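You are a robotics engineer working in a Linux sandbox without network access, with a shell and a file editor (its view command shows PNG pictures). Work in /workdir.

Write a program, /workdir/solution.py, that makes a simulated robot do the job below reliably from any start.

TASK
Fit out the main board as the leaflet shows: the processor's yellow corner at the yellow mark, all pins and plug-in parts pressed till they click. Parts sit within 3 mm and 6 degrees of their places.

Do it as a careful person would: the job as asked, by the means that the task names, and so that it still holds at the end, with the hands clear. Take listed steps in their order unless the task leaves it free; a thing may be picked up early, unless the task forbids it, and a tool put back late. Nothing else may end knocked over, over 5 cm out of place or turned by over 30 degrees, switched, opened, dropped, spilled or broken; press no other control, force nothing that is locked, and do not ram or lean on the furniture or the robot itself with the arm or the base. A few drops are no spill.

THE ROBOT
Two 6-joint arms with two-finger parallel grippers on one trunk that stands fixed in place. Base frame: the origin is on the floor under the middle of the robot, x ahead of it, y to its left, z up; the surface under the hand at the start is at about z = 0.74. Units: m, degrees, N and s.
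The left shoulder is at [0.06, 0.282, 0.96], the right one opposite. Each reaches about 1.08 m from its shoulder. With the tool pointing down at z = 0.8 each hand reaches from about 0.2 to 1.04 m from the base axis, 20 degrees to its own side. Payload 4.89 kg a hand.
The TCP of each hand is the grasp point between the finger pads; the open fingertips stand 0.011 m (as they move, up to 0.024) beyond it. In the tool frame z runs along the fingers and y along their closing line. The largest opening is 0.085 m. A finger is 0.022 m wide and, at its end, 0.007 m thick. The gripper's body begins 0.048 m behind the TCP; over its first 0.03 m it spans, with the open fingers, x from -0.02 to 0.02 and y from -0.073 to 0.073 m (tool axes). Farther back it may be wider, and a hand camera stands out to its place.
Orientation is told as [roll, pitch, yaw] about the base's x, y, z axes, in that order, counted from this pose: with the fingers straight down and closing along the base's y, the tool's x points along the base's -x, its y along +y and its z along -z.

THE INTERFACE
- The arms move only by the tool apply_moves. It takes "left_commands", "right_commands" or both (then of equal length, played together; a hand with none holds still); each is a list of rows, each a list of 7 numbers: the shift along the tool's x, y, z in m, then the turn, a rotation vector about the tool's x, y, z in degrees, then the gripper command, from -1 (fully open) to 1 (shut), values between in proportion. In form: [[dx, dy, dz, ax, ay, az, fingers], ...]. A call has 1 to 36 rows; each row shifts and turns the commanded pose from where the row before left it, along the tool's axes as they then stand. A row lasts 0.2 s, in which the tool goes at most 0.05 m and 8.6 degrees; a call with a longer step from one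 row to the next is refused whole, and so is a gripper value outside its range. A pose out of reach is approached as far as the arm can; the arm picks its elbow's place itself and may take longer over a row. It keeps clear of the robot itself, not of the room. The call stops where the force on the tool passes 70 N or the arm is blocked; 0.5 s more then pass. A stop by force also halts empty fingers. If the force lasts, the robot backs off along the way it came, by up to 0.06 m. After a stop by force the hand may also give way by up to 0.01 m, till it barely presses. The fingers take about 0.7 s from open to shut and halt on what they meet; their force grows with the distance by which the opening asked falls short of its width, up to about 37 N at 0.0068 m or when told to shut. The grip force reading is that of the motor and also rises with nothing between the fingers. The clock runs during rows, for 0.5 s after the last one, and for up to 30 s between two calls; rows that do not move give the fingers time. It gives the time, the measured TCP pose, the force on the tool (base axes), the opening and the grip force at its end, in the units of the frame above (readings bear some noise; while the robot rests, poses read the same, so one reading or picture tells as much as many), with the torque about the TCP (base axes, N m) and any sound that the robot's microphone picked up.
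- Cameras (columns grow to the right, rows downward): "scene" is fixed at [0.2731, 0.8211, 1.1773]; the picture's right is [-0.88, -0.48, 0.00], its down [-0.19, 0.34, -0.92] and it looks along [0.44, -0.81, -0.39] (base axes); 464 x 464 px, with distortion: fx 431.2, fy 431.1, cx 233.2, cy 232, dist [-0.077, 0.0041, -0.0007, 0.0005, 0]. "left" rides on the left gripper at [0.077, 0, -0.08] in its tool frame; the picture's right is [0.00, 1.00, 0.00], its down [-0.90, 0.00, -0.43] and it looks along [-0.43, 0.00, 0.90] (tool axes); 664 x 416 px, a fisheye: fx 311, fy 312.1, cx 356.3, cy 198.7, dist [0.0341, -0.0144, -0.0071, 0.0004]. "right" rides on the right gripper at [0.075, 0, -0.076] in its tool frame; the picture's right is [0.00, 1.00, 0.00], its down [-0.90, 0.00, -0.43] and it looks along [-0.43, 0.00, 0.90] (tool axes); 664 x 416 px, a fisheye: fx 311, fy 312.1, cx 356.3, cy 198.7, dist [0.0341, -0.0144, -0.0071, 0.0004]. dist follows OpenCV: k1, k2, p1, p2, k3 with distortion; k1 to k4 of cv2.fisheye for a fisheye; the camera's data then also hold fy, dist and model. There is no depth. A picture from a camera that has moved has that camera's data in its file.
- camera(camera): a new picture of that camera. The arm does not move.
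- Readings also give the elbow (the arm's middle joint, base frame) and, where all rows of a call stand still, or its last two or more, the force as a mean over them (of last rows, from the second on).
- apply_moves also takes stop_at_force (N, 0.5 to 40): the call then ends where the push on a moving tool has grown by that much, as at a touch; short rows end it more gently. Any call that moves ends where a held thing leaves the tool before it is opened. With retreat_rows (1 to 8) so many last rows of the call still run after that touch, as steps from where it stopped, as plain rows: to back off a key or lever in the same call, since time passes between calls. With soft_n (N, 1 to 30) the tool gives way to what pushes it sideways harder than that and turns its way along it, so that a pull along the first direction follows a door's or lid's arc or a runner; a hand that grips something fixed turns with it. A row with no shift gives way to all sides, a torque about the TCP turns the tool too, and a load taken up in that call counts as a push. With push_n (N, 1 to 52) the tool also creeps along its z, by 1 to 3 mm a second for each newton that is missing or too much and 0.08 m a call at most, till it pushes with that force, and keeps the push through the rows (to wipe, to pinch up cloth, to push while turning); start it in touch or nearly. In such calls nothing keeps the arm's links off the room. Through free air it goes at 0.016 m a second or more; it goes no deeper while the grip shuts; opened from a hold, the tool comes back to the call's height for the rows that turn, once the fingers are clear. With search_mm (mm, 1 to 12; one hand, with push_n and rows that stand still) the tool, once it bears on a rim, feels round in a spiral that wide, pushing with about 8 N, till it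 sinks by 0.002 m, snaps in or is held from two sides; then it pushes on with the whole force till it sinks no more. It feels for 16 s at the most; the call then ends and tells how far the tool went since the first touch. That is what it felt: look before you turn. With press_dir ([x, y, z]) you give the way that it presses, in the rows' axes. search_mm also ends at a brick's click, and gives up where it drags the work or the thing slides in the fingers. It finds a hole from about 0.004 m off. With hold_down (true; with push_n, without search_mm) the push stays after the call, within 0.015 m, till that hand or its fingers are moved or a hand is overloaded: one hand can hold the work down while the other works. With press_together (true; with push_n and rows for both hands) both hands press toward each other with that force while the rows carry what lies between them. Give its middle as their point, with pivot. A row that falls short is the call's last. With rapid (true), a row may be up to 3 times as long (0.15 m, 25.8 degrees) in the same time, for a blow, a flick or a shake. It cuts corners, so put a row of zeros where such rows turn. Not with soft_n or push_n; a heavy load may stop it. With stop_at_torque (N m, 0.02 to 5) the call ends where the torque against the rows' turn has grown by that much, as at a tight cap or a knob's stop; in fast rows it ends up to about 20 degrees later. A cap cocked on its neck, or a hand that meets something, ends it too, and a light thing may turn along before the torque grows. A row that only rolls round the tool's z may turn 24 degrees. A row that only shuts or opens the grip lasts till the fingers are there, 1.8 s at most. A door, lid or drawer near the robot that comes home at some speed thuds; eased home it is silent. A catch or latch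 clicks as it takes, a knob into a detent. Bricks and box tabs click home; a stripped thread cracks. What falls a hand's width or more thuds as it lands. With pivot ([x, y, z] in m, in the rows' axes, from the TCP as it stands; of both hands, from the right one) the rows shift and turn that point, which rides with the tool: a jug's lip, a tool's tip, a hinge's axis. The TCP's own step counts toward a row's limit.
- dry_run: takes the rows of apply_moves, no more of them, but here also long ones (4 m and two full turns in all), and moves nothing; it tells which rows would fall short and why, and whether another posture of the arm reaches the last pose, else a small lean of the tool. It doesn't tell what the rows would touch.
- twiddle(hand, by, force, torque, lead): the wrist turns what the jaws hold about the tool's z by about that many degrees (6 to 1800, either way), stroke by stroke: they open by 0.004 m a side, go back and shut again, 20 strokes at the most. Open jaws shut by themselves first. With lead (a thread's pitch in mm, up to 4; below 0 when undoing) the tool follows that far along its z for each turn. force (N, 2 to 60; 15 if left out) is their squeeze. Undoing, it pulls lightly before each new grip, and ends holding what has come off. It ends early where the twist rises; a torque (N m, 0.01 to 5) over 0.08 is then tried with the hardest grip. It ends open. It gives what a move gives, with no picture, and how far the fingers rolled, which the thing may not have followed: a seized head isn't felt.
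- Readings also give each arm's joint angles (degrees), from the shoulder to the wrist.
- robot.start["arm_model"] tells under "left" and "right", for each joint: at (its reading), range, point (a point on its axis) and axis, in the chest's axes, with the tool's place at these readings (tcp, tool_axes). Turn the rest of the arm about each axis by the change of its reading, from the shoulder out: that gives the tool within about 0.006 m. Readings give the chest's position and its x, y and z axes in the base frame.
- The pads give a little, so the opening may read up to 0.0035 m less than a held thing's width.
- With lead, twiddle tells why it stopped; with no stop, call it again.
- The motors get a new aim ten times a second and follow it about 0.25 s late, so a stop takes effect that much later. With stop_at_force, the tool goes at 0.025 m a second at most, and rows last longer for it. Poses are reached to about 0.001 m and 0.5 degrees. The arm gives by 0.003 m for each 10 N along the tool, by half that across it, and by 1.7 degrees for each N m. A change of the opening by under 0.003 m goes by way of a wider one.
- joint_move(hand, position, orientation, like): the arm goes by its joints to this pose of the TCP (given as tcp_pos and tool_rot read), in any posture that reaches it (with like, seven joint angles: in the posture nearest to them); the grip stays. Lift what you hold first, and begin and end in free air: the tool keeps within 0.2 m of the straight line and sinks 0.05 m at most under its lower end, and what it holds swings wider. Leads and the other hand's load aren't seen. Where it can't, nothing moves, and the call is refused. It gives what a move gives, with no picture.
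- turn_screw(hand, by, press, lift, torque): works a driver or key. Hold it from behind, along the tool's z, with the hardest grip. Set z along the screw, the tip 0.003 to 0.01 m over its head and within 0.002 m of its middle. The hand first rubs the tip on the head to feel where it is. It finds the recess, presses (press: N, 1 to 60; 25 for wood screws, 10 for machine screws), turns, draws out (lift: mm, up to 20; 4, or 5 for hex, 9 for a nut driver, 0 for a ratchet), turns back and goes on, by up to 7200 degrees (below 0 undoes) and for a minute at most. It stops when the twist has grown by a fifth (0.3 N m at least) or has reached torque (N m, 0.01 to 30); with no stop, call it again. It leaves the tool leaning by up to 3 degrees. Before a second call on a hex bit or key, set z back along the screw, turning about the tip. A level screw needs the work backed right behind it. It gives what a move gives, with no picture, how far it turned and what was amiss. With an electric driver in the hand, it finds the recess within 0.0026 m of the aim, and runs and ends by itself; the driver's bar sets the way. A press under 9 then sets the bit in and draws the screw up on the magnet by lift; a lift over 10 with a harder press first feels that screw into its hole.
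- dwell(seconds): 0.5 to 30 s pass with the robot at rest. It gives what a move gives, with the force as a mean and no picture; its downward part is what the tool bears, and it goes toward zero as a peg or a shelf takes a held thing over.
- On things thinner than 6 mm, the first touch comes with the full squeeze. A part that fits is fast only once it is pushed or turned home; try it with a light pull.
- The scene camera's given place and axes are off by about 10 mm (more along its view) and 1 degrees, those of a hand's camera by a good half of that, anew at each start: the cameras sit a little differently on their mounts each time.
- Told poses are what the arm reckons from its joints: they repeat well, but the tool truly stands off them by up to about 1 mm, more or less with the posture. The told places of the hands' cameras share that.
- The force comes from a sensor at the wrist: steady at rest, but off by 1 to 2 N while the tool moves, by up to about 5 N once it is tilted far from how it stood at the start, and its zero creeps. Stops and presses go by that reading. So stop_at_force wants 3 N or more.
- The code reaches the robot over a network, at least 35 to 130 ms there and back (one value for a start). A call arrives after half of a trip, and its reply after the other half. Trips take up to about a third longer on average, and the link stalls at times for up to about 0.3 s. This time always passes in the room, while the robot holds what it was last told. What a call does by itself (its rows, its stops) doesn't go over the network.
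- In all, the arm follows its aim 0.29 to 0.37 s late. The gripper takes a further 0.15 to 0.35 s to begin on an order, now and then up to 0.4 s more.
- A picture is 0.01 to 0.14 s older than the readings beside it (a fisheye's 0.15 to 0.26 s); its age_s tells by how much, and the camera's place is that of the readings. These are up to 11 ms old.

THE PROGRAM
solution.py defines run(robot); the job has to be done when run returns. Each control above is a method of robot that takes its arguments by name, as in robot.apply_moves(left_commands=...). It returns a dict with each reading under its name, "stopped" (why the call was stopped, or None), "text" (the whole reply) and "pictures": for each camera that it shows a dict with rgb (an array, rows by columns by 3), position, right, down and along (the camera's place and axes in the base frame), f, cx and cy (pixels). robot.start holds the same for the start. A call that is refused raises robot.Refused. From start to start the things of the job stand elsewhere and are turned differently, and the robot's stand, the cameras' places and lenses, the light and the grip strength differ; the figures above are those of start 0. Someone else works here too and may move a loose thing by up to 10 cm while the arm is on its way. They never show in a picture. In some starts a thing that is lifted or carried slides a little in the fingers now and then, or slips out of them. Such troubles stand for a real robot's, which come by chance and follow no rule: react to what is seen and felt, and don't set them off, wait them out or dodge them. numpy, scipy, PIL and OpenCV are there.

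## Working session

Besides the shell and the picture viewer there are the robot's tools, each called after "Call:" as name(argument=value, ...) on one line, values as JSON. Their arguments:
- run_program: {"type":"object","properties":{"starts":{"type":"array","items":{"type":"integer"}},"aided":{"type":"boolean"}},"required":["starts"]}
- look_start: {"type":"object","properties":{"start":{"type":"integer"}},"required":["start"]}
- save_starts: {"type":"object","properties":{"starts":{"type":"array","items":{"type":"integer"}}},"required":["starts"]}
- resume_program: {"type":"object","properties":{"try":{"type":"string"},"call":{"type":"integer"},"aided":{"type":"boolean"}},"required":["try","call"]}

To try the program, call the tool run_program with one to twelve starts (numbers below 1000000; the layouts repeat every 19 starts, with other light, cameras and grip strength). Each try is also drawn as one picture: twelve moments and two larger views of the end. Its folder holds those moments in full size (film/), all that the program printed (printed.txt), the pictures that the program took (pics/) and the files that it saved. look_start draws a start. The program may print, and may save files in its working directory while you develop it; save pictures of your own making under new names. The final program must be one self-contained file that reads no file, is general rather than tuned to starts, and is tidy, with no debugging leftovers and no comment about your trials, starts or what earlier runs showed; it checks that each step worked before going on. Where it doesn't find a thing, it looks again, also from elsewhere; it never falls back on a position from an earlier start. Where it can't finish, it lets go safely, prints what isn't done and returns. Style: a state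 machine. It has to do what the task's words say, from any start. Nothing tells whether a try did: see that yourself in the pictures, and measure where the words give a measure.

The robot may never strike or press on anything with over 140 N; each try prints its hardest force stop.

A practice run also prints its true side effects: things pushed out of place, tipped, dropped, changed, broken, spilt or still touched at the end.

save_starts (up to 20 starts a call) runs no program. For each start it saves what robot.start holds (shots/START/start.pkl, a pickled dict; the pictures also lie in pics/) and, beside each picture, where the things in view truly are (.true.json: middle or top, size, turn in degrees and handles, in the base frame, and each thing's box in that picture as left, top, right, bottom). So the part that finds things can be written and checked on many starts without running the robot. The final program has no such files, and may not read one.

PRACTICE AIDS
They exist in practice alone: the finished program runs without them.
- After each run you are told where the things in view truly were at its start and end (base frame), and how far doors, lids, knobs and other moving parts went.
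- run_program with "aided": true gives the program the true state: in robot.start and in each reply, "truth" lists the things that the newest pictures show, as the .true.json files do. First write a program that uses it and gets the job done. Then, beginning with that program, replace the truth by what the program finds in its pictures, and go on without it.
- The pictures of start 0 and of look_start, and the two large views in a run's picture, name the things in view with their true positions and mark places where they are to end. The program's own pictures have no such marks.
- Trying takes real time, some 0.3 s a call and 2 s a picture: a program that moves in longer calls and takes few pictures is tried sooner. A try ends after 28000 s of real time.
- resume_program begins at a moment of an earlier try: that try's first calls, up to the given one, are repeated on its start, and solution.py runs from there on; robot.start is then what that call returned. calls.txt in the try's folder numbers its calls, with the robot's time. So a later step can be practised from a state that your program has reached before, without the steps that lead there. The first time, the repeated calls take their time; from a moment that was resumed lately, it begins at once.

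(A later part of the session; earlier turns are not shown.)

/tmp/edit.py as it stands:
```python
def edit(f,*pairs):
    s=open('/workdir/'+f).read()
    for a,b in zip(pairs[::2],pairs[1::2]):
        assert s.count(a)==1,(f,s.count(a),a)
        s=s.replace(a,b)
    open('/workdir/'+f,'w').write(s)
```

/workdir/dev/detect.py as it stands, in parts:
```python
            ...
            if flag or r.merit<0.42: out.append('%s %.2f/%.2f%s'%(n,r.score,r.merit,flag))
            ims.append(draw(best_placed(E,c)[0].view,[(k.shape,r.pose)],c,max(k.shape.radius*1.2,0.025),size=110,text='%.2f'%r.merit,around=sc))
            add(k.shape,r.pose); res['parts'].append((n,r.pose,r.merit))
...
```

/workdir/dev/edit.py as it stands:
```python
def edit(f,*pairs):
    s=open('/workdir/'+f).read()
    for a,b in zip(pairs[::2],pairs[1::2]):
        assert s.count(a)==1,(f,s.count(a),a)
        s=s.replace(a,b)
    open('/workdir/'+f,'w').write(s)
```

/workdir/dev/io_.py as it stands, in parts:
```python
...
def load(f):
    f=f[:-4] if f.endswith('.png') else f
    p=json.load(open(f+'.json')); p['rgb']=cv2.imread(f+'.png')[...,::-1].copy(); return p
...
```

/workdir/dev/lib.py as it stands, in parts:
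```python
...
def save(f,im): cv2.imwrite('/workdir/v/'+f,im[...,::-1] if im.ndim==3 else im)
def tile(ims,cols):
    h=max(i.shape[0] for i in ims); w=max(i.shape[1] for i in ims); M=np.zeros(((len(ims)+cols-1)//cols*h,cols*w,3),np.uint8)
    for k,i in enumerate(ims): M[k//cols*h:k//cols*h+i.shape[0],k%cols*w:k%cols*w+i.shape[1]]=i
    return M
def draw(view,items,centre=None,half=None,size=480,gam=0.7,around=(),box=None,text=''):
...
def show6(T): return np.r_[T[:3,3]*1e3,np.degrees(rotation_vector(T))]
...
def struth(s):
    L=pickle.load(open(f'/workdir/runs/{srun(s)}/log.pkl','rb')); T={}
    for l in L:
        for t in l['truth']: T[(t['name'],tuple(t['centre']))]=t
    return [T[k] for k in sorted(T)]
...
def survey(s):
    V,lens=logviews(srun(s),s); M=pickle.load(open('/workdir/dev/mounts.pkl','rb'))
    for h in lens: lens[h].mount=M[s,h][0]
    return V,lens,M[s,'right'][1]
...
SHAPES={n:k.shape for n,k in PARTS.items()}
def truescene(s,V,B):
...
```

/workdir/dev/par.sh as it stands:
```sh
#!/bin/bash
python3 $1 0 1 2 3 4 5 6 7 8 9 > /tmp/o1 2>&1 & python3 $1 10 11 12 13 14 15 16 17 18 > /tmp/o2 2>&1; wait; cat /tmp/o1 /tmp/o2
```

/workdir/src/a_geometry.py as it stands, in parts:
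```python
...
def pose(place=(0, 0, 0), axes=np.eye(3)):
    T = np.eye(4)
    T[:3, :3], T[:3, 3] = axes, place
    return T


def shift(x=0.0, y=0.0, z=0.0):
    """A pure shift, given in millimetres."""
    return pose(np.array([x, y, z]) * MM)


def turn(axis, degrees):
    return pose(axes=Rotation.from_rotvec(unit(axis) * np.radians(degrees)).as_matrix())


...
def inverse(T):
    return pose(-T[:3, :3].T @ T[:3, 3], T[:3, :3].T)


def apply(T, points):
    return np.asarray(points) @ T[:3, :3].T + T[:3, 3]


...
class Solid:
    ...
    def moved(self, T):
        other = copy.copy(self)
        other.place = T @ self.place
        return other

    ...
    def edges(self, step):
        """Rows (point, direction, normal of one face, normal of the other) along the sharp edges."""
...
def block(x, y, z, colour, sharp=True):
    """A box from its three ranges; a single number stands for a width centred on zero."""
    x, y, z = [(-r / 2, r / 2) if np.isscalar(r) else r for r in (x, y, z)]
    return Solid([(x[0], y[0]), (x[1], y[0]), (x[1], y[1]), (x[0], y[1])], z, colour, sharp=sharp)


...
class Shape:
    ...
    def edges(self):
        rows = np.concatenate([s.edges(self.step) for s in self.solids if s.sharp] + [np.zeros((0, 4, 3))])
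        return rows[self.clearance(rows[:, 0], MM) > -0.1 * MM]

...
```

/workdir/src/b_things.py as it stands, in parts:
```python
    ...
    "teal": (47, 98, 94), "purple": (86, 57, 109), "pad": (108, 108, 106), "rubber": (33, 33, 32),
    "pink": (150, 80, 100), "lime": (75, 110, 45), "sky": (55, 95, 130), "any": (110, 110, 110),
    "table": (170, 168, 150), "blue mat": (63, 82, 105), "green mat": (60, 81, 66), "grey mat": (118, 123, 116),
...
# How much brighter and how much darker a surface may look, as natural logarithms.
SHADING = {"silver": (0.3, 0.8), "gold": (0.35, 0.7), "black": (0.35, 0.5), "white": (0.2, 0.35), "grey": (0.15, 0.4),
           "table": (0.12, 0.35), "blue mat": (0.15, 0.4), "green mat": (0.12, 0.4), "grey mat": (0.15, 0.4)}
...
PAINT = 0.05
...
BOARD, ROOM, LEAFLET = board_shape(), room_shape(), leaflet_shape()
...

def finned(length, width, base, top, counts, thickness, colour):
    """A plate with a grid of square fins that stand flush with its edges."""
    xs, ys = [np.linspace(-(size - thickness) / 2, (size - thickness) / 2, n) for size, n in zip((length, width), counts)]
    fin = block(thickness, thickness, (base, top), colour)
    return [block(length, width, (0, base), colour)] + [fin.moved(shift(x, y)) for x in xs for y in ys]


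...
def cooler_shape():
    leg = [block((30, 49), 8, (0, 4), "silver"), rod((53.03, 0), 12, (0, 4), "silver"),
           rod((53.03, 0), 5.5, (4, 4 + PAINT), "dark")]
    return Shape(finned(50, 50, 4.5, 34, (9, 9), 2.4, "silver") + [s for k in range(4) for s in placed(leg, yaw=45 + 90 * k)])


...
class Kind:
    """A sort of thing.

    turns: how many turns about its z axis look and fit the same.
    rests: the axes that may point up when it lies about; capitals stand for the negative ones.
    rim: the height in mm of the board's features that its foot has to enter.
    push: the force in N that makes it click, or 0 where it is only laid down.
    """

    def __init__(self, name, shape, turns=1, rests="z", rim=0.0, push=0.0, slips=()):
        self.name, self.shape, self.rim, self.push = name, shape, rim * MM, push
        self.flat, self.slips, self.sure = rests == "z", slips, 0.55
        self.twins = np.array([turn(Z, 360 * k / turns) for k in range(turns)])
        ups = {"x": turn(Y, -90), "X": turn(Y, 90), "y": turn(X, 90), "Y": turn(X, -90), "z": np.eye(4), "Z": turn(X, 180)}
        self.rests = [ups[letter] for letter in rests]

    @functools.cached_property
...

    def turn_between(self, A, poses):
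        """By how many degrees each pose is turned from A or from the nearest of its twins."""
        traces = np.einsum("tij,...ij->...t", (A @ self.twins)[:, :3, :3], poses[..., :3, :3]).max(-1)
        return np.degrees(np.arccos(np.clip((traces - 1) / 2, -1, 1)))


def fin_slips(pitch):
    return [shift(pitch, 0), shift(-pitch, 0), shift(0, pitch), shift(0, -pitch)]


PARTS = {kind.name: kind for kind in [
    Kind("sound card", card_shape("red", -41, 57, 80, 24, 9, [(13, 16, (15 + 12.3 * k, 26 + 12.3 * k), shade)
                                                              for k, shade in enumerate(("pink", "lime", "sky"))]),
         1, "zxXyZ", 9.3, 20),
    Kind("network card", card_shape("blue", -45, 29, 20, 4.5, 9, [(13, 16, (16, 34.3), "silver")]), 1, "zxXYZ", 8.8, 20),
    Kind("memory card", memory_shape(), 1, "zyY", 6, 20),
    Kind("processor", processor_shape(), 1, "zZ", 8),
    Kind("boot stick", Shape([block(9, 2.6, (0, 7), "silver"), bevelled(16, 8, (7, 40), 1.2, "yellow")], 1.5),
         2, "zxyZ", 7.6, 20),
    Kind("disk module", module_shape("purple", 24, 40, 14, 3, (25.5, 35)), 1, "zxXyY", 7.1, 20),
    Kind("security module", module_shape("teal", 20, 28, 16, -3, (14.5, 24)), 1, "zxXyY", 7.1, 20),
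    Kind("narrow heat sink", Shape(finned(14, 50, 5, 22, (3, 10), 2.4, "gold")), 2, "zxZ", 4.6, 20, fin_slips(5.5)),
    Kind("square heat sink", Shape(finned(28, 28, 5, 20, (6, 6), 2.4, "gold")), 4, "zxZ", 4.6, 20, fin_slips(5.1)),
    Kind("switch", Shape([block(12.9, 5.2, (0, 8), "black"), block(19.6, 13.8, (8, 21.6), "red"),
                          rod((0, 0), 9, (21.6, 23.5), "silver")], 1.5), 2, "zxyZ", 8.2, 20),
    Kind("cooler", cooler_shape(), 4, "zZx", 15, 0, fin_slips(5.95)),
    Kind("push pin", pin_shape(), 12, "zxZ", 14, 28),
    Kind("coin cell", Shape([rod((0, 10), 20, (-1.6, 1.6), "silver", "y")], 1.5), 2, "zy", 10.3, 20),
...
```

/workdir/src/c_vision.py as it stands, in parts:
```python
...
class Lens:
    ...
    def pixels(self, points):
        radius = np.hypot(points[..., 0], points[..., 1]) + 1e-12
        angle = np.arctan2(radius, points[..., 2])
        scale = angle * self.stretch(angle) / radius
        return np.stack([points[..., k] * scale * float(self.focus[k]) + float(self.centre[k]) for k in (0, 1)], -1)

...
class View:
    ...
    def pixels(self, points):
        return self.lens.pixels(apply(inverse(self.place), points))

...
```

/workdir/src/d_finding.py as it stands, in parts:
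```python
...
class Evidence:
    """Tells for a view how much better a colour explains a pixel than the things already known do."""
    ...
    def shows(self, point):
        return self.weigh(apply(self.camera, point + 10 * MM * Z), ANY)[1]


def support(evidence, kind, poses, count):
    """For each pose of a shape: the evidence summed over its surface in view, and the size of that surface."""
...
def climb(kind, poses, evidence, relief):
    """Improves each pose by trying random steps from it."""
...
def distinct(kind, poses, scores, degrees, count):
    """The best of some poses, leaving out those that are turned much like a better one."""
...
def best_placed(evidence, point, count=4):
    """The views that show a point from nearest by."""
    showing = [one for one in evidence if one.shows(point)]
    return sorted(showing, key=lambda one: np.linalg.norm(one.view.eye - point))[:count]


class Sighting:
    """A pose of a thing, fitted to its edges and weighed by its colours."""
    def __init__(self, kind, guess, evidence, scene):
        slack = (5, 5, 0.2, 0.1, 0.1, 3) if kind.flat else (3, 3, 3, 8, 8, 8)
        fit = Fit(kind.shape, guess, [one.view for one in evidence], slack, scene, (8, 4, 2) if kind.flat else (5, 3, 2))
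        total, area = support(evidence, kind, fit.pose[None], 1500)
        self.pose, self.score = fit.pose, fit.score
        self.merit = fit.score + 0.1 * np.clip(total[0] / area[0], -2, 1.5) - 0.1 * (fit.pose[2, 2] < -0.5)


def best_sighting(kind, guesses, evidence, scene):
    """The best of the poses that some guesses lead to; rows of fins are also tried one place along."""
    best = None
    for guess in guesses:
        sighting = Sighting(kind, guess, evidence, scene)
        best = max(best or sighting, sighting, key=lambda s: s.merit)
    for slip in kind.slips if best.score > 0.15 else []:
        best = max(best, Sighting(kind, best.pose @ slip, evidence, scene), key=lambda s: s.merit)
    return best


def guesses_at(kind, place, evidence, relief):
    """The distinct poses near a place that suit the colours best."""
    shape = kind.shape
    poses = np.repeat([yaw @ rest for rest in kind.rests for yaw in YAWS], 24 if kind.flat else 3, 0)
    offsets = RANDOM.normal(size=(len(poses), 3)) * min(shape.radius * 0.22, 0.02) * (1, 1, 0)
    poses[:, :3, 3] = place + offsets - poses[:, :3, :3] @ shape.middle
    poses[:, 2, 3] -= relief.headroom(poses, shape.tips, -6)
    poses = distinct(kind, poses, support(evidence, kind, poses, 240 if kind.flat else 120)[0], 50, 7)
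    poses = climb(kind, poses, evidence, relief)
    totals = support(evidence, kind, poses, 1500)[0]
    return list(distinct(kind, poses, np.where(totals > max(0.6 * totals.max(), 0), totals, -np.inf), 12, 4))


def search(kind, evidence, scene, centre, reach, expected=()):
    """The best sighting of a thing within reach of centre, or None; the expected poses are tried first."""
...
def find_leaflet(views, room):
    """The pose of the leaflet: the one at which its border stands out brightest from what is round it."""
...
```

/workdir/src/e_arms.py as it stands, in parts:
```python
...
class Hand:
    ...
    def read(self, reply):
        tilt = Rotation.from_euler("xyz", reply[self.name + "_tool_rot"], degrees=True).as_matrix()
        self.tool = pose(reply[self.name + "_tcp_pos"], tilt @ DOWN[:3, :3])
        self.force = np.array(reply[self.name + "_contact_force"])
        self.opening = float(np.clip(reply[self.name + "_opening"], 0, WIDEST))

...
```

```bash
cd /workdir && cat > /tmp/t.py <<'E'
exec(open('/workdir/dev/lib.py').read())
ims=[]
for s in (1,2,6,10,12,0):
    V,lens,B=survey(s); r=pickle.load(open(f'/workdir/dev/layout{s}.pkl','rb')); tr=struth(s)
    T=[T for n,T,m in r['parts'] if n=='cooler'][0]; c=apply(T,SHAPES['cooler'].middle)
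    vs=sorted([v for v in V[:12] if v.lens.shows(v.pixels(c),20)],key=lambda v:np.linalg.norm(v.eye-c))[:2]
    for v in vs: ims+=[draw(v,[],c,0.07,size=300),draw(v,[(SHAPES['cooler'],T)],c,0.07,size=300)]
    print(s,c,[t for t in tr if t['name']=='finned cooler'])
save('t.png',tile(ims,6))
E
python3 /tmp/t.py
```

```text
1 [ 0.69 -0.27  0.77] [{'name': 'finned cooler', 'centre': [0.683, -0.272, 0.761], 'size': [0.087, 0.087, 0.034], 'yaw': 0.0, 'tilt': 5, 'foot_top_z': [0.74, 0.782]}]
2 [ 0.81 -0.14  0.78] [{'name': 'finned cooler', 'centre': [0.809, -0.148, 0.762], 'size': [0.087, 0.087, 0.034], 'yaw': 18.0, 'tilt': 0, 'foot_top_z': [0.745, 0.779]}]
6 [ 0.69 -0.26  0.77] [{'name': 'finned cooler', 'centre': [0.687, -0.262, 0.762], 'size': [0.087, 0.087, 0.034], 'yaw': 92.0, 'tilt': 6, 'foot_top_z': [0.74, 0.784]}]
10 [ 0.81 -0.24  0.77] [{'name': 'finned cooler', 'centre': [0.808, -0.239, 0.762], 'size': [0.087, 0.087, 0.034], 'yaw': 114.0, 'tilt': 0, 'foot_top_z': [0.745, 0.779]}]
12 [ 0.89 -0.21  0.76] [{'name': 'finned cooler', 'centre': [0.892, -0.208, 0.762], 'size': [0.087, 0.087, 0.034], 'yaw': -105.0, 'tilt': 0, 'foot_top_z': [0.745, 0.779]}]
0 [ 0.81 -0.22  0.76] [{'name': 'finned cooler', 'centre': [0.81, -0.219, 0.762], 'size': [0.087, 0.087, 0.034], 'yaw': 4.0, 'tilt': 0, 'foot_top_z': [0.745, 0.779]}]
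```

View /workdir/v/t.png

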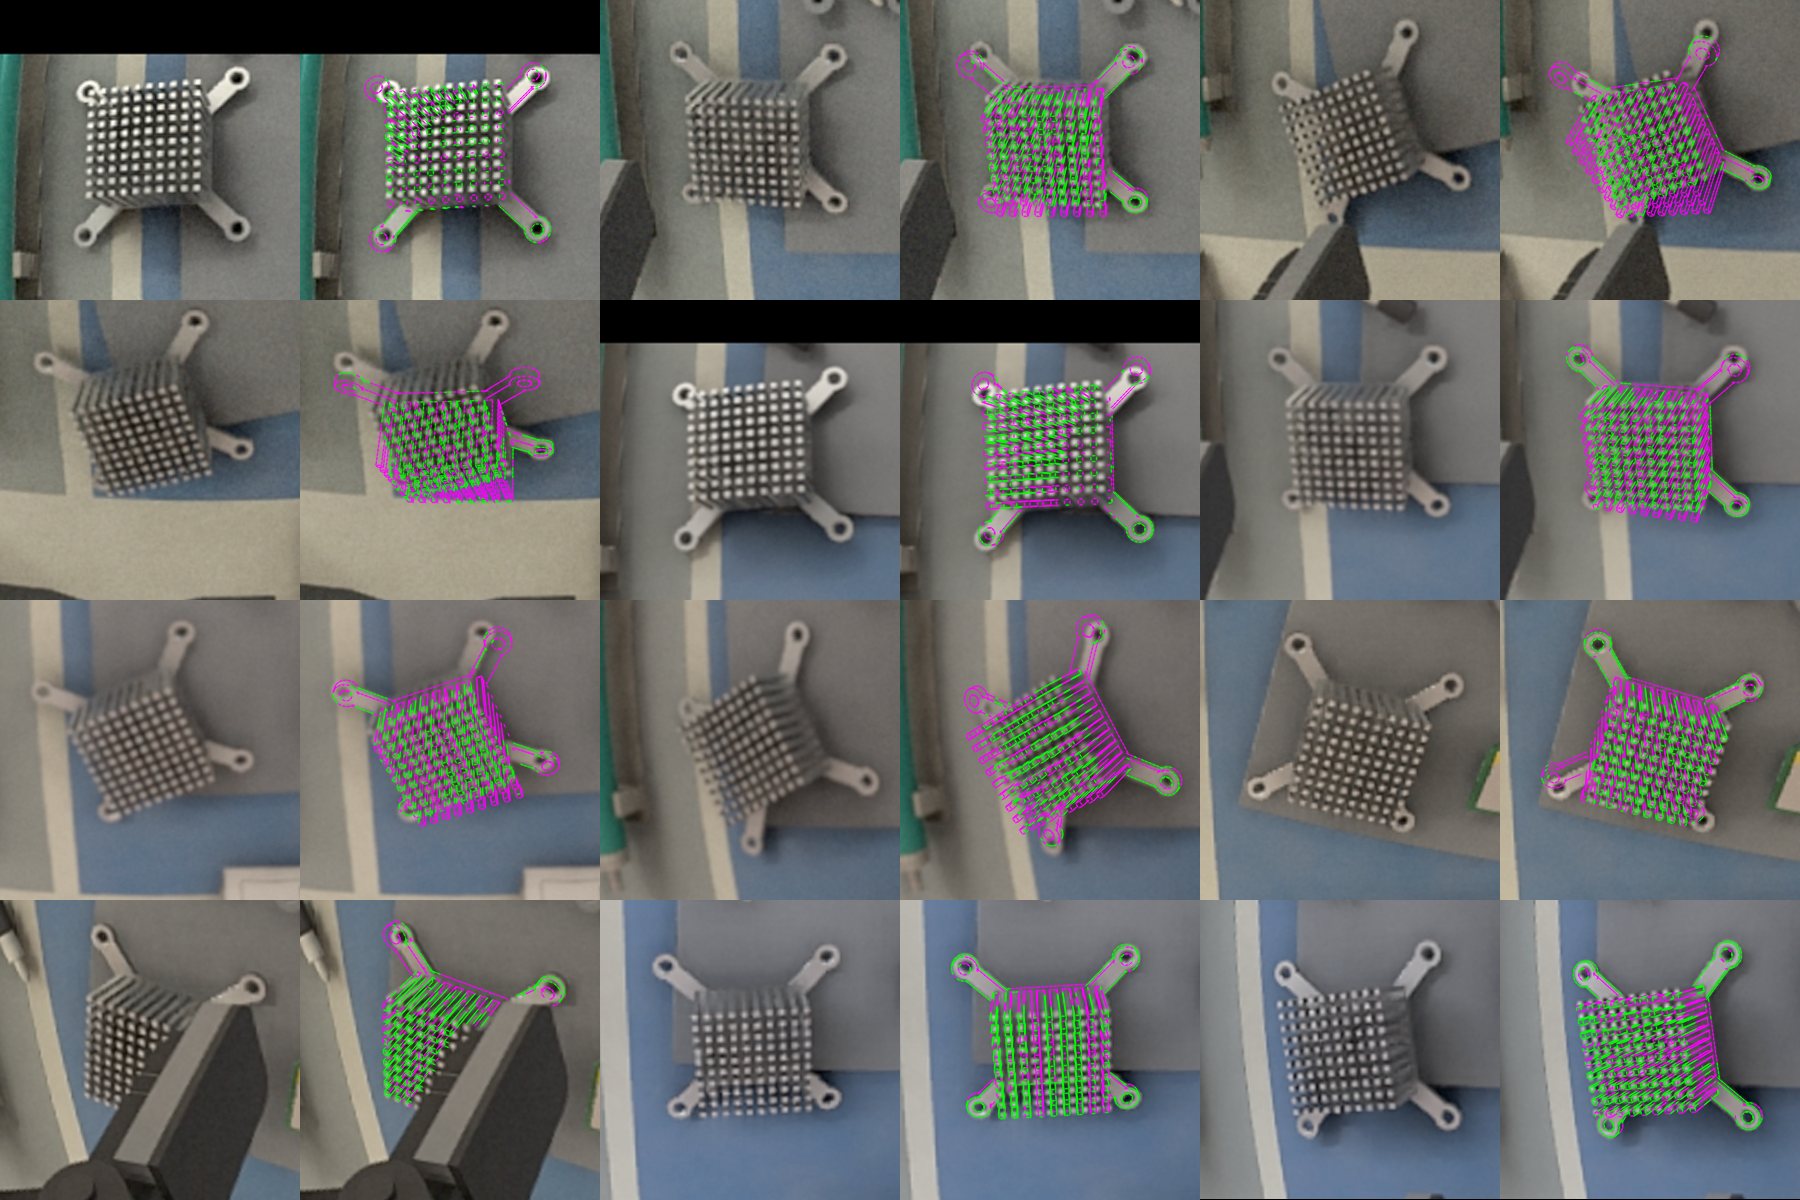

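```bash
cd /workdir && cat > /tmp/e.py <<'E'
exec(open('/workdir/dev/edit.py').read())
edit('src/b_things.py',
'''def finned(length, width, base, top, counts, thickness, colour):
    """A plate with a grid of square fins that stand flush with its edges."""
    xs, ys = [np.linspace(-(size - thickness) / 2, (size - thickness) / 2, n) for size, n in zip((length, width), counts)]
    fin = block(thickness, thickness, (base, top), colour)
    return [block(length, width, (0, base), colour)] + [fin.moved(shift(x, y)) for x in xs for y in ys]
''','''def finned(length, width, top, counts, colour, shade):
    """A block of square fins: they stand in each other's shade, and only their tops are bright."""
    xs, ys = [np.linspace(1.2 - size / 2, size / 2 - 1.2, n) for size, n in zip((length, width), counts)]
    cap = block(2.4, 2.4, (top, top + PAINT), colour)
    return [block(length, width, (0, top), shade)] + [cap.moved(shift(x, y)) for x in xs for y in ys]
''',
'finned(50, 50, 4.5, 34, (9, 9), 2.4, "silver")','finned(50, 50, 34, (9, 9), "silver", "slate")',
'finned(14, 50, 5, 22, (3, 10), 2.4, "gold")','finned(14, 50, 22, (3, 10), "gold", "brass")',
'finned(28, 28, 5, 20, (6, 6), 2.4, "gold")','finned(28, 28, 20, (6, 6), "gold", "brass")',
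'''    "pink": (150''','''    "slate": (62, 61, 58), "brass": (70, 48, 18), "pink": (150''',
'''SHADING = {"silver": (0.3, 0.8), "gold": (0.35, 0.7),''','''SHADING = {"silver": (0.3, 0.6), "gold": (0.35, 0.6), "slate": (0.4, 0.3), "brass": (0.4, 0.35),''')
edit('src/d_finding.py',
'''    for slip in kind.slips if best.score > 0.15 else []:
        best = max(best, Sighting(kind, best.pose @ slip, evidence, scene), key=lambda s: s.merit)
    return best
''','''    for slip in kind.slips if best.score > 0.15 else []:
        while (moved := Sighting(kind, best.pose @ slip, evidence, scene)).merit > best.merit + 0.005:
            best = moved
    return best
''')
E
python3 /tmp/e.py
cat > /tmp/f.py <<'E'
exec(open('/workdir/dev/lib.py').read())
TN={'cooler':'finned cooler'}
ims=[]
for s in map(int,sys.argv[1:]):
    V,lens,B=survey(s); sc=truescene(s,V,B); tr=struth(s); t=time.time(); M=sc[0][1]; sc[1]=(LEAFLET,find_leaflet(V[4:8],M))
    E=[Evidence(v,sc) for v in V[:12]]; out=[]
    for n in ('narrow heat sink','square heat sink','cooler'):
        k=PARTS[n]; t=time.time(); r=search(k,E,sc,M[:2,3]-(0.06,0),(0.32,0.52))
        if r is None: out.append(n+' NONE'); continue
        c=apply(r.pose,k.shape.middle); x=[x for x in tr if x['name']==TN.get(n,n)][0]; d=np.linalg.norm(c-x['centre'])*1e3; dt=abs(np.degrees(np.arccos(r.pose[2,2]))-x['tilt'])
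        out.append('%s %.2f/%.2f d%.0f t%.0f %.0fs'%(n[:3],r.score,r.merit,d,dt,time.time()-t))
    print(s,'; '.join(out),flush=True)
E
time dev/par.sh /tmp/f.py
```

```text
0 nar 0.59/0.65 d1 t4 1s; squ 0.62/0.66 d1 t1 1s; coo 0.45/0.49 d1 t1 4s
1 nar 0.56/0.65 d1 t1 1s; squ 0.59/0.63 d2 t1 1s; coo 0.43/0.50 d1 t15 4s
2 nar 0.56/0.60 d2 t0 1s; squ 0.67/0.73 d2 t0 1s; coo 0.38/0.45 d1 t1 3s
3 nar 0.64/0.70 d2 t0 1s; squ 0.63/0.68 d1 t2 1s; coo 0.34/0.47 d2 t0 3s
4 nar 0.64/0.71 d1 t2 1s; squ 0.65/0.71 d1 t2 1s; coo 0.35/0.45 d1 t4 3s
5 nar 0.64/0.68 d2 t4 1s; squ 0.63/0.65 d0 t2 1s; coo 0.40/0.46 d1 t0 3s
6 nar 0.61/0.65 d1 t1 1s; squ 0.61/0.65 d1 t1 1s; coo 0.39/0.44 d0 t1 4s
7 nar 0.63/0.60 d1 t176 1s; squ 0.50/0.52 d1 t1 2s; coo 0.35/0.42 d1 t3 4s
8 nar 0.50/0.56 d1 t0 1s; squ 0.51/0.60 d6 t101 1s; coo 0.35/0.49 d3 t6 3s
9 nar 0.53/0.61 d2 t0 1s; squ 0.65/0.68 d1 t0 1s; coo 0.32/0.40 d3 t3 3s
10 nar 0.57/0.57 d5 t177 1s; squ 0.52/0.54 d3 t146 2s; coo 0.35/0.42 d3 t7 3s
11 nar 0.50/0.57 d2 t3 1s; squ 0.50/0.56 d5 t88 1s; coo 0.31/0.41 d1 t3 4s
12 nar 0.63/0.58 d2 t177 2s; squ 0.68/0.76 d3 t98 1s; coo 0.45/0.51 d3 t5 4s
13 nar 0.57/0.63 d1 t0 2s; squ 0.57/0.66 d5 t100 1s; coo 0.32/0.40 d1 t2 3s
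14 nar 0.48/0.52 d1 t3 2s; squ 0.56/0.67 d3 t102 1s; coo 0.41/0.47 d1 t1 3s
15 nar 0.60/0.65 d1 t1 1s; squ 0.63/0.66 d1 t1 1s; coo 0.38/0.41 d2 t2 3s
16 nar 0.66/0.71 d1 t0 1s; squ 0.72/0.76 d1 t1 1s; coo 0.40/0.52 d2 t7 4s
17 nar 0.47/0.59 d563 t96 1s; squ 0.61/0.65 d1 t172 1s; coo 0.22/0.23 d24 t102 4s
18 nar 0.53/0.59 d2 t0 1s; squ 0.53/0.59 d1 t0 2s; coo 0.36/0.48 d1 t1 3s
real	1m18.562s
user	2m25.174s
sys	0m3.225s
```

```bash
cd /workdir && cat > /tmp/e.py <<'E'
exec(open('/workdir/dev/edit.py').read())
edit('src/b_things.py',
'''    rests: the axes that may point up when it lies about; capitals stand for the negative ones.
''','''    rests: the axes that often, then those that seldom point up when it lies about; capitals are negative axes.
''',
'''        self.rests = [ups[letter] for letter in rests]
''','''        self.rests = [ups[letter] for letter in rests.replace(" ", "")]
        self.common_ups = np.array([ups[letter][2, :3] @ twin[:3, :3] for letter in rests.split()[0] for twin in self.twins])
''',
'''    def turn_between(self, A, poses):''','''    def odd(self, poses):
        """Whether each pose is one that the thing seldom rests in."""
        return (poses[..., 2, :3] @ self.common_ups.T).max(-1) < 0.85

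    def turn_between(self, A, poses):''',
'1, "zxXyZ", 9.3','1, "zxX yZ", 9.3','1, "zxXYZ", 8.8','1, "zxX YZ", 8.8','1, "zZ", 8)','1, "z Z", 8)',
'2, "zxyZ", 7.6','2, "zy xZ", 7.6','(25.5, 35)), 1, "zxXyY"','(25.5, 35)), 1, "zyY xX"','(14.5, 24)), 1, "zxXyY"','(14.5, 24)), 1, "zyY xX"',
'2, "zxZ", 4.6','2, "z xZ", 4.6','4, "zxZ", 4.6','4, "z xZ", 4.6','4, "zZx", 15','4, "z Zx", 15','12, "zxZ", 14','12, "zx Z", 14')
edit('src/d_finding.py',
'- 0.1 * (fit.pose[2, 2] < -0.5)','- 0.25 * kind.odd(fit.pose)',
'''    poses = distinct(kind, poses, support(evidence, kind, poses, 240 if kind.flat else 120)[0], 50, 7)
    poses = climb(kind, poses, evidence, relief)
    totals = support(evidence, kind, poses, 1500)[0]
''','''    totals = support(evidence, kind, poses, 240 if kind.flat else 120)[0] * (1 - 0.3 * kind.odd(poses))
    poses = climb(kind, distinct(kind, poses, totals, min(50, 100 / len(kind.twins) + 10), 7), evidence, relief)
    totals = support(evidence, kind, poses, 1500)[0] * (1 - 0.3 * kind.odd(poses))
''')
E
python3 /tmp/e.py
time dev/par.sh /tmp/f.py
```

```text
0 nar 0.59/0.65 d1 t4 1s; squ 0.62/0.66 d1 t1 1s; coo 0.45/0.49 d1 t1 3s
1 nar 0.56/0.65 d1 t1 1s; squ 0.59/0.63 d2 t1 1s; coo 0.43/0.50 d1 t15 5s
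2 nar 0.56/0.60 d2 t0 1s; squ 0.67/0.73 d2 t0 1s; coo 0.38/0.46 d1 t1 3s
3 nar 0.64/0.69 d2 t0 1s; squ 0.63/0.68 d1 t2 1s; coo 0.34/0.47 d1 t0 3s
4 nar 0.64/0.71 d1 t2 1s; squ 0.65/0.71 d1 t2 1s; coo 0.37/0.48 d3 t4 3s
5 nar 0.64/0.67 d2 t4 1s; squ 0.63/0.65 d0 t2 1s; coo 0.38/0.43 d2 t5 4s
6 nar 0.61/0.65 d1 t0 1s; squ 0.61/0.65 d1 t1 1s; coo 0.40/0.45 d1 t1 4s
7 nar 0.65/0.70 d2 t3 1s; squ 0.50/0.52 d1 t1 2s; coo 0.34/0.41 d2 t5 4s
8 nar 0.50/0.56 d2 t0 1s; squ 0.43/0.50 d3 t2 1s; coo 0.36/0.50 d3 t6 3s
9 nar 0.53/0.61 d2 t0 1s; squ 0.65/0.68 d1 t0 1s; coo 0.37/0.46 d1 t1 3s
10 nar 0.47/0.55 d2 t0 1s; squ 0.52/0.62 d2 t2 1s; coo 0.34/0.41 d1 t2 3s
11 nar 0.50/0.57 d2 t2 1s; squ 0.48/0.52 d2 t1 1s; coo 0.31/0.41 d1 t2 3s
12 nar 0.66/0.69 d2 t2 2s; squ 0.70/0.74 d2 t3 1s; coo 0.45/0.52 d1 t2 3s
13 nar 0.57/0.63 d1 t0 1s; squ 0.58/0.65 d2 t3 1s; coo 0.33/0.42 d4 t8 3s
14 nar 0.48/0.52 d1 t3 2s; squ 0.58/0.65 d1 t2 1s; coo 0.41/0.46 d1 t1 3s
15 nar 0.60/0.65 d1 t1 1s; squ 0.63/0.66 d1 t2 1s; coo 0.40/0.43 d1 t0 3s
16 nar 0.66/0.71 d1 t0 1s; squ 0.72/0.76 d1 t1 1s; coo 0.38/0.50 d1 t6 4s
17 nar 0.48/0.55 d1 t1 1s; squ 0.58/0.68 d1 t3 1s; coo 0.41/0.45 d1 t2 4s
18 nar 0.53/0.59 d2 t0 1s; squ 0.53/0.59 d1 t0 1s; coo 0.37/0.49 d1 t0 3s
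real	1m21.688s
user	2m26.614s
sys	0m3.561s
```

```bash
cd /workdir && cat > /tmp/t.py <<'E'
exec(open('/workdir/dev/lib.py').read())
ims=[]
for s in (1,13,8):
    V,lens,B=survey(s); sc=truescene(s,V,B); tr=struth(s); t=time.time(); M=sc[0][1]; sc[1]=(LEAFLET,find_leaflet(V[4:8],M))
    E=[Evidence(v,sc) for v in V[:12]]
    k=PARTS['cooler']; r=search(k,E,sc,M[:2,3]-(0.06,0),(0.32,0.52)); c=apply(r.pose,k.shape.middle)
    for e in best_placed(E,c): ims.append(draw(e.view,[(k.shape,r.pose)],c,0.06,size=420))
save('t.png',tile(ims,4))
E
python3 /tmp/t.py
```

```text
(no output)
```

View /workdir/v/t.png

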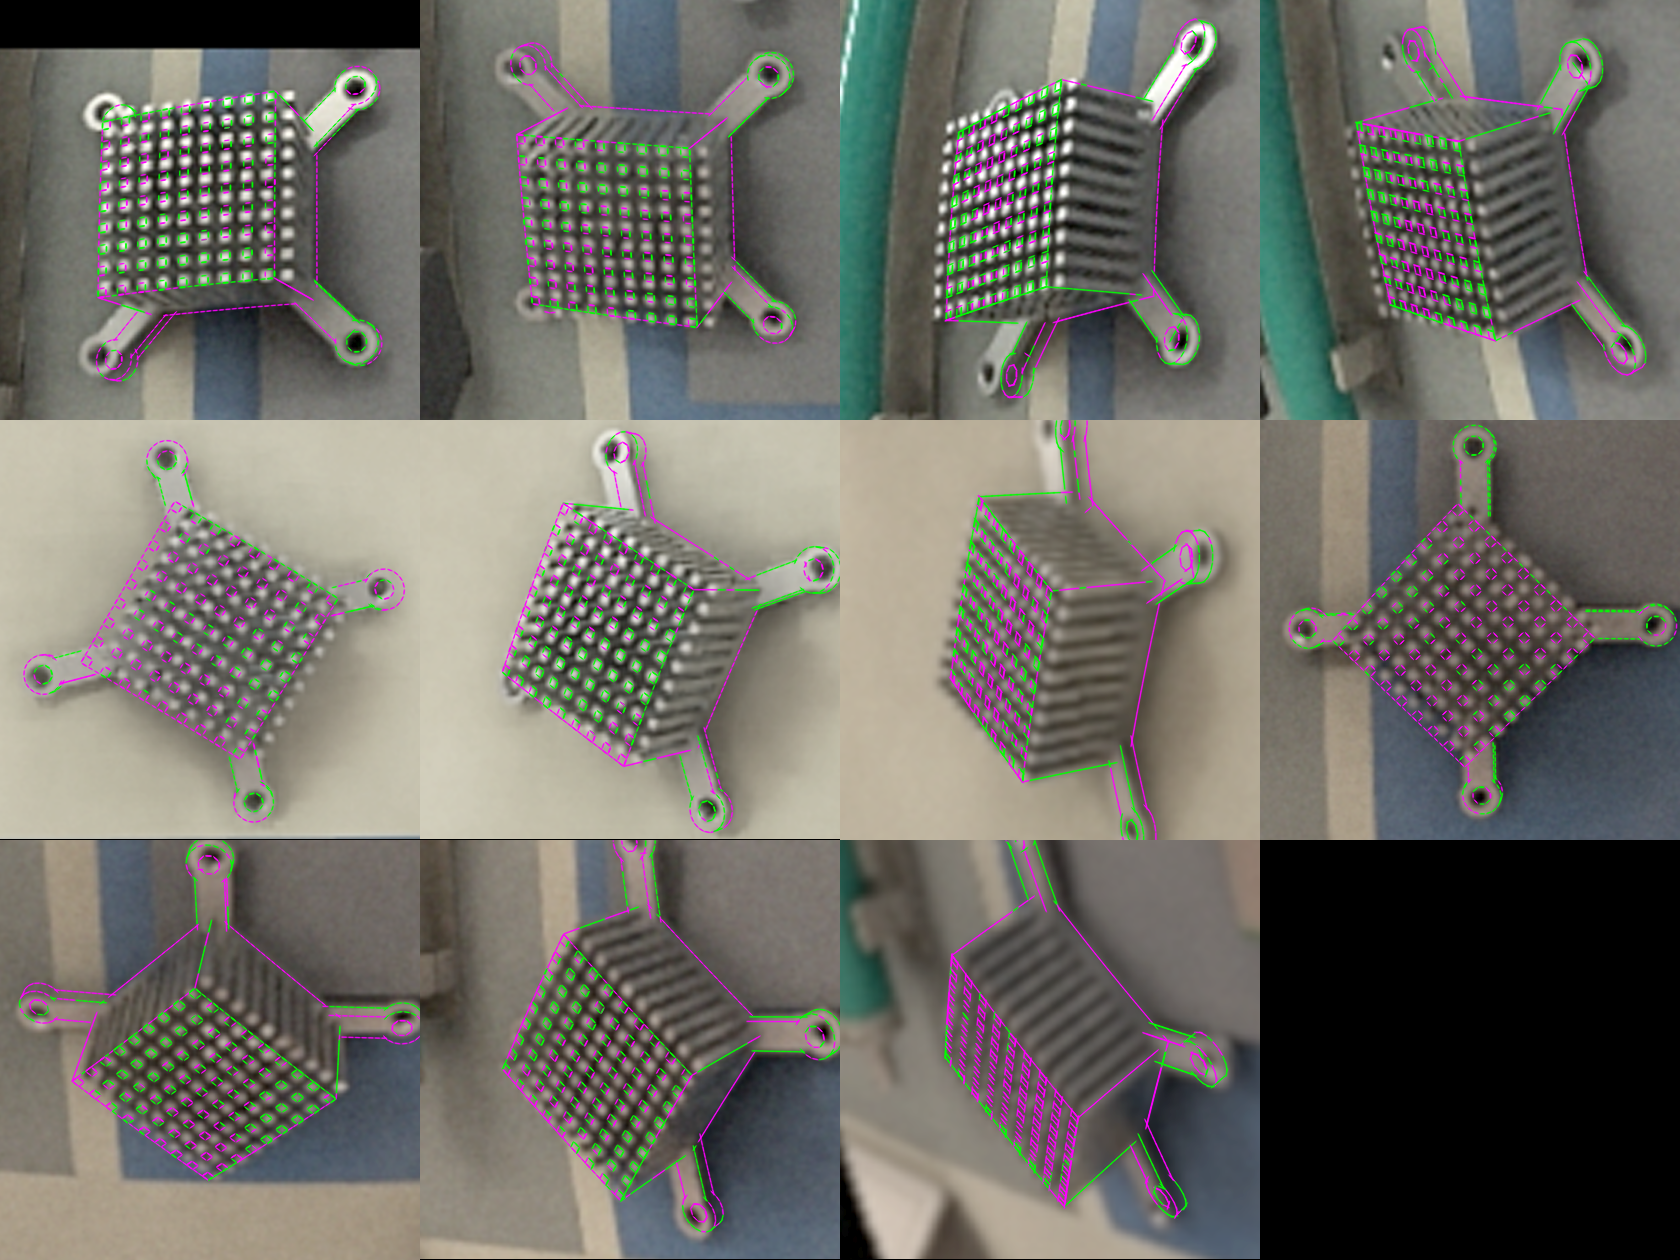

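```bash
cd /workdir && cat > /tmp/e.py <<'E'
exec(open('/workdir/dev/edit.py').read())
edit('src/b_things.py',
'''def fin_slips(pitch):
    return [shift(pitch, 0), shift(-pitch, 0), shift(0, pitch), shift(0, -pitch)]
''','''def fin_slips(pitch, height):
    """The shifts and tilts that bring the tops of the fins onto their neighbours."""
    ways = (X, -X, Y, -Y)
    return [turn(way, np.degrees(pitch / height)) for way in ways] + [shift(*way * pitch) for way in ways]
''','fin_slips(5.5)','fin_slips(5.5, 22)','fin_slips(5.1)','fin_slips(5.1, 20)','fin_slips(5.95)','fin_slips(5.95, 34)')
edit('dev/detect.py','ims.append(draw(best_placed(E,c)[0].view,','ims.append(draw((best_placed(E,c)+E)[0].view,')
E
python3 /tmp/e.py
time dev/par.sh dev/detect.py
```

```text
0 28s network card 0.61/0.76 d3 t0
1 33s cooler 0.42/0.48 d3 t8; buzzer 0.21/0.28
2 27s memory card 0.40/0.36; boot stick 0.61/0.70 d3 t1; cooler 0.40/0.47 d3 t8
3 35s memory card 0.39/0.36
4 32s boot stick 0.62/0.72 d3 t1; push pin 0.06/0.12 d98 t72
5 31s boot stick 0.61/0.69 d3 t2; security module 0.62/0.70 d3 t1; push pin 0.26/0.26 d27 t17; push pin 0.15/0.15 d545 t2
6 33s memory card 0.34/0.30; cooler 0.45/0.51 d6 t11; push pin 0.27/0.28 d97 t84
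7 29s network card 0.20/0.30 d5 t1; memory card 0.39/0.36; memory card 0.39/0.35
8 31s memory card 0.43/0.41 d3 t3; square heat sink 0.43/0.49 d3 t2; push pin 0.07/0.12 d44 t83
9 28s switch 0.10/-0.10; cooler 0.39/0.48 d6 t6; push pin 0.16/0.18 d5 t14
10 36s sound card 0.60/0.73 d3 t0; memory card 0.40/0.39; memory card 0.40/0.36; processor 0.48/0.63 d3 t4; security module 0.59/0.67 d3 t1; cooler 0.29/0.33 d11 t19; push pin 0.42/0.42 d3 t5; buzzer 0.30/0.29
11 36s cooler 0.30/0.41 d4 t11; push pin 0.09/0.15 d81 t20; push pin 0.11/0.17 d89 t17; buzzer 0.24/0.27
12 32s sound card 0.39/0.52 d47 t64; network card 0.29/0.38 d38 t68; processor 0.53/0.66 d3 t2; boot stick 0.67/0.75 d3 t2; narrow heat sink 0.66/0.69 d3 t2; cooler 0.49/0.57 d5 t9; buzzer 0.26/0.34
13 32s memory card 0.42/0.40; cooler 0.34/0.43 d2 t8; buzzer 0.25/0.33
14 29s 
15 32s 
16 35s memory card 0.43/0.41; boot stick 0.62/0.72 d3 t1; cooler 0.38/0.51 d3 t8
17 30s cooler 0.46/0.49 d1 t8; push pin 0.40/0.44 d2 t7
18 29s network card 0.15/0.08 d24 t1; memory card 0.42/0.39; memory card 0.32/0.27
real	5m8.513s
user	9m49.546s
sys	0m3.837s
```

```bash
cd /workdir && cat > /tmp/t.py <<'E'
exec(open('/workdir/dev/lib.py').read())
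ims=[]
for s in (2,10,11,12,13,17):
    V,lens,B=survey(s); sc=truescene(s,V,B); tr=struth(s); t=time.time(); M=sc[0][1]; sc[1]=(LEAFLET,find_leaflet(V[4:8],M))
    E=[Evidence(v,sc) for v in V[:12]]; r=pickle.load(open(f'/workdir/dev/layout{s}.pkl','rb'))
    k=PARTS['cooler']; t=[t for t in tr if t['name']=='finned cooler'][0]; T=pose(t['centre'])@turn(Z,t['yaw'])@pose(-k.shape.middle); c=np.array(t['centre'])
    F=[T for n,T,m in r['parts'] if n=='cooler'][0]
    near=best_placed(E,c); a=Sighting(k,T,near,sc); b=Sighting(k,F,near,sc)
    print(s,len(near),'true %.2f %.2f'%(a.score,a.merit),show6(inverse(T)@a.pose),'found %.2f %.2f'%(b.score,b.merit),show6(inverse(T)@b.pose))
    for e in near[:2]: ims.append(draw(e.view,[(k.shape,a.pose)],c,0.06,size=420))
save('t.png',tile(ims,4))
E
python3 /tmp/t.py
```

```text
2 4 true 0.38 0.46 [-0.53 -0.52 -0.43 -1.17 -0.72  0.17] found 0.40 0.48 [-0.03  0.98 -2.72  8.58 -1.1   1.31]
10 4 true 0.35 0.41 [-0.53 -0.34 -1.06  0.02  1.    0.27] found 0.29 0.33 [  3.36 -14.43  -4.87 -18.26  -6.68  14.93]
11 4 true 0.32 0.42 [-0.28  0.41 -2.71  0.33  1.49  0.39] found 0.32 0.43 [ -1.25  -3.01  -3.84 -10.39 -10.   -88.69]
12 2 true 0.39 0.48 [-0.02  1.57 -0.11  0.87  0.52  0.14] found 0.46 0.55 [  -0.83    1.33   -5.11    5.67  -13.46 -179.38]
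13 3 true 0.35 0.44 [-0.35 -0.01  0.07 -0.52  0.1  -0.01] found 0.34 0.43 [-0.52  0.41 -0.62  5.58  5.15 -0.1 ]
17 4 true 0.41 0.44 [ 0.24  1.02  0.15  1.19 -1.39 -0.02] found 0.46 0.50 [  -1.81    1.69   -0.62  -11.52    3.5  -177.78]
```

View /workdir/v/t.png

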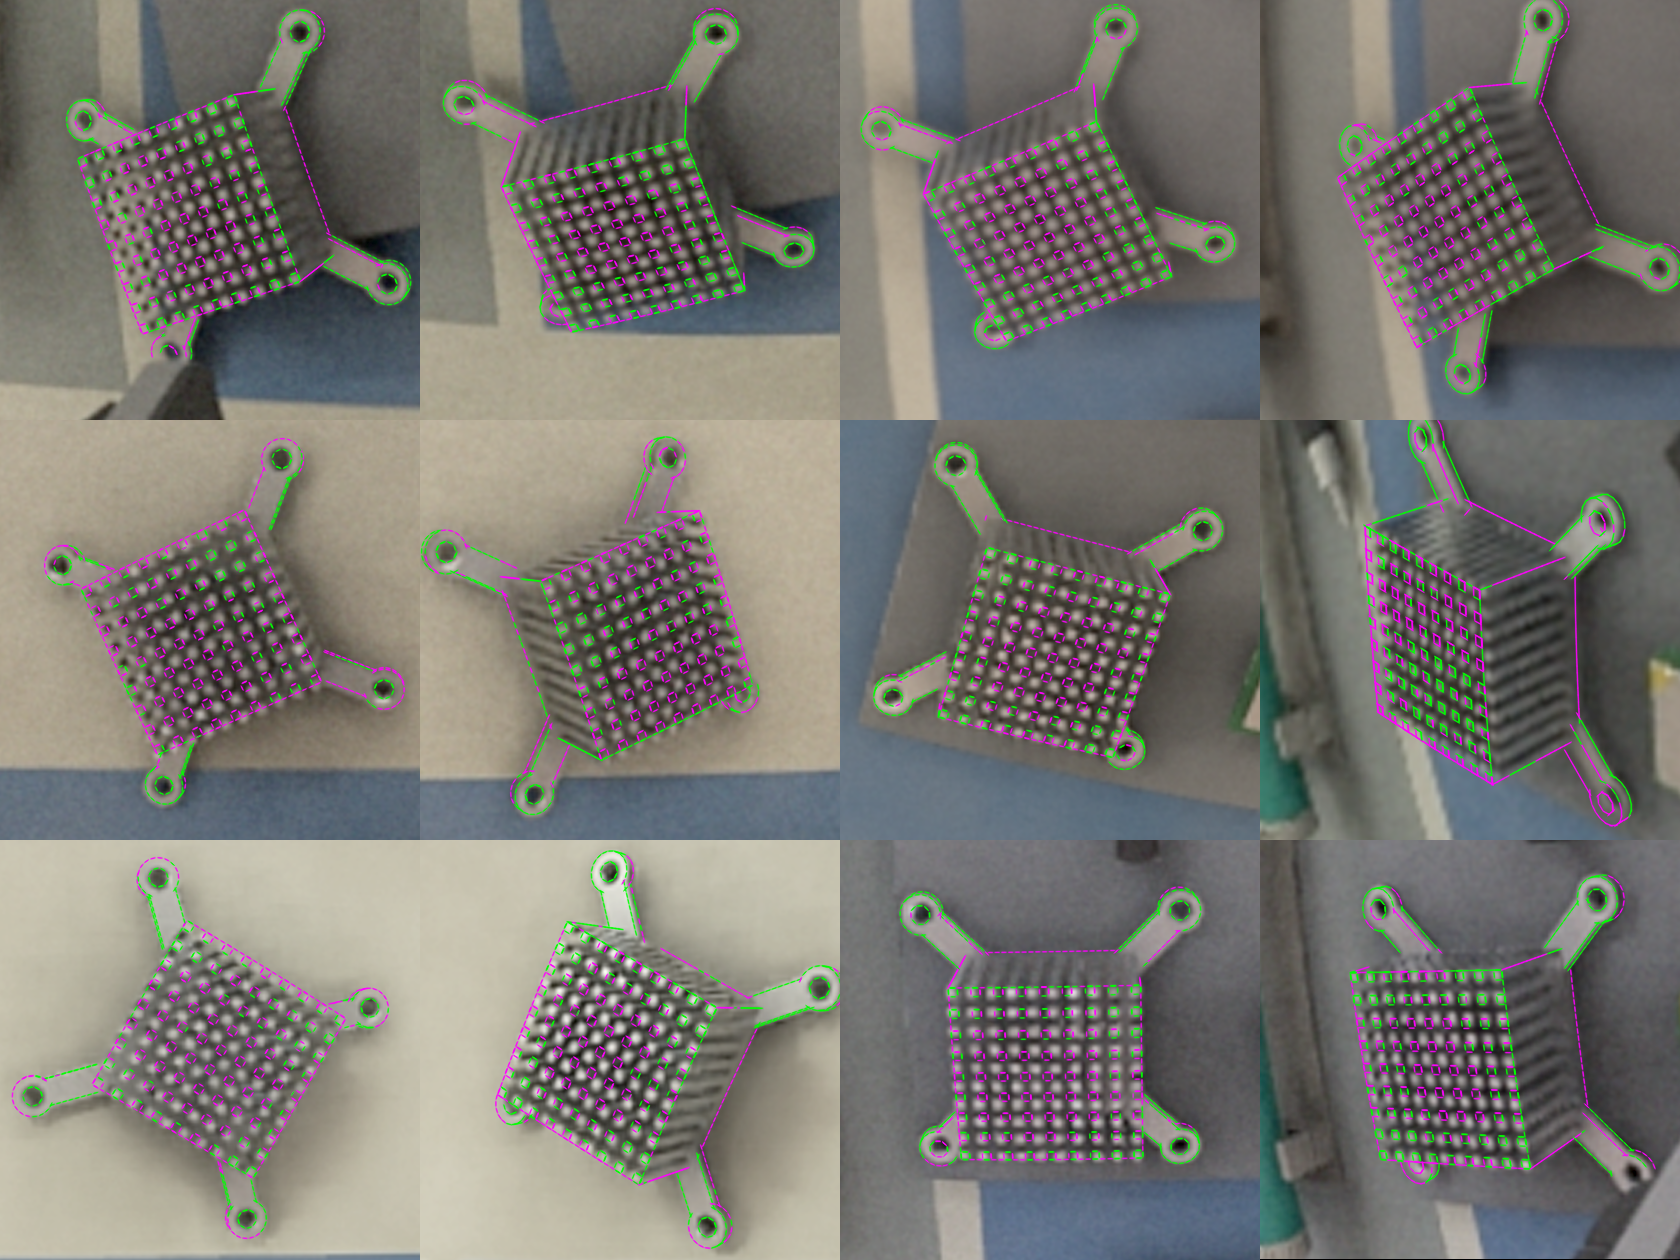

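```bash
cd /workdir && sed -i 's/finned(50, 50, 34, (9, 9)/finned(50, 50, 34, (10, 10)/; s/fin_slips(5.95, 34)/fin_slips(5.3, 34)/' src/b_things.py && cat > /tmp/t.py <<'E'
exec(open('/workdir/dev/lib.py').read())
ims=[]
for s in (4,5,6,8,9,11):
    V,lens,B=survey(s); tr=struth(s); r=pickle.load(open(f'/workdir/dev/layout{s}.pkl','rb'))
    P=[apply(T,SHAPES['push pin'].middle) for n,T,m in r['parts'] if n=='push pin' and m>0.3]
    for t in tr:
        if t['name']=='push pin' and min(np.linalg.norm(p-t['centre']) for p in P)>0.004:
            c=np.array(t['centre']); print(s,t)
            vs=sorted([v for v in V[:12] if v.lens.shows(v.pixels(c),20)],key=lambda v:np.linalg.norm(v.eye-c))[:3]
            for v in vs: ims+=[draw(v,[],c,0.05,size=200,text=str(s))]
for s in (1,10,11,12,13):
    V,lens,B=survey(s); tr=struth(s); r=pickle.load(open(f'/workdir/dev/layout{s}.pkl','rb'))
    T=[T for n,T,m in r['parts'] if n=='buzzer'][0]; c=apply(T,SHAPES['buzzer'].middle)
    vs=sorted([v for v in V[:12] if v.lens.shows(v.pixels(c),20)],key=lambda v:np.linalg.norm(v.eye-c))[:3]
    for v in vs: ims+=[draw(v,[(SHAPES['buzzer'],T)],c,0.03,size=200,text=str(s))]
for s in (0,5,14):
    V,lens,B=survey(s); tr=struth(s); r=pickle.load(open(f'/workdir/dev/layout{s}.pkl','rb'))
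    for n in ('narrow heat sink','square heat sink'):
        T=[T for nn,T,m in r['parts'] if n==nn][0]; c=apply(T,SHAPES[n].middle)
        vs=sorted([v for v in V[:12] if v.lens.shows(v.pixels(c),20)],key=lambda v:np.linalg.norm(v.eye-c))[:1]
        for v in vs: ims+=[draw(v,[(SHAPES[n],T)],c,0.03,size=200,text=str(s))]
save('t.png',tile(ims,9))
E
python3 /tmp/t.py
```

```text
4 {'name': 'push pin', 'centre': [0.421, -0.021, 0.746], 'size': [0.013, 0.013, 0.042], 'yaw': -88.0, 'tilt': 90, 'foot_top_z': [0.74, 0.753]}
5 {'name': 'push pin', 'centre': [0.431, 0.02, 0.746], 'size': [0.013, 0.013, 0.042], 'yaw': -60.0, 'tilt': 90, 'foot_top_z': [0.74, 0.753]}
5 {'name': 'push pin', 'centre': [0.504, -0.17, 0.746], 'size': [0.013, 0.013, 0.042], 'yaw': -1.0, 'tilt': 90, 'foot_top_z': [0.74, 0.753]}
6 {'name': 'push pin', 'centre': [0.465, -0.112, 0.746], 'size': [0.013, 0.013, 0.042], 'yaw': 156.0, 'tilt': 90, 'foot_top_z': [0.738, 0.754]}
8 {'name': 'push pin', 'centre': [0.497, -0.166, 0.746], 'size': [0.013, 0.013, 0.042], 'yaw': -50.0, 'tilt': 90, 'foot_top_z': [0.74, 0.753]}
9 {'name': 'push pin', 'centre': [0.704, -0.269, 0.751], 'size': [0.013, 0.013, 0.042], 'yaw': -161.0, 'tilt': 90, 'foot_top_z': [0.745, 0.758]}
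11 {'name': 'push pin', 'centre': [0.349, -0.207, 0.746], 'size': [0.013, 0.013, 0.042], 'yaw': -45.0, 'tilt': 90, 'foot_top_z': [0.74, 0.753]}
11 {'name': 'push pin', 'centre': [0.412, -0.21, 0.746], 'size': [0.013, 0.013, 0.042], 'yaw': -164.0, 'tilt': 90, 'foot_top_z': [0.74, 0.753]}
```

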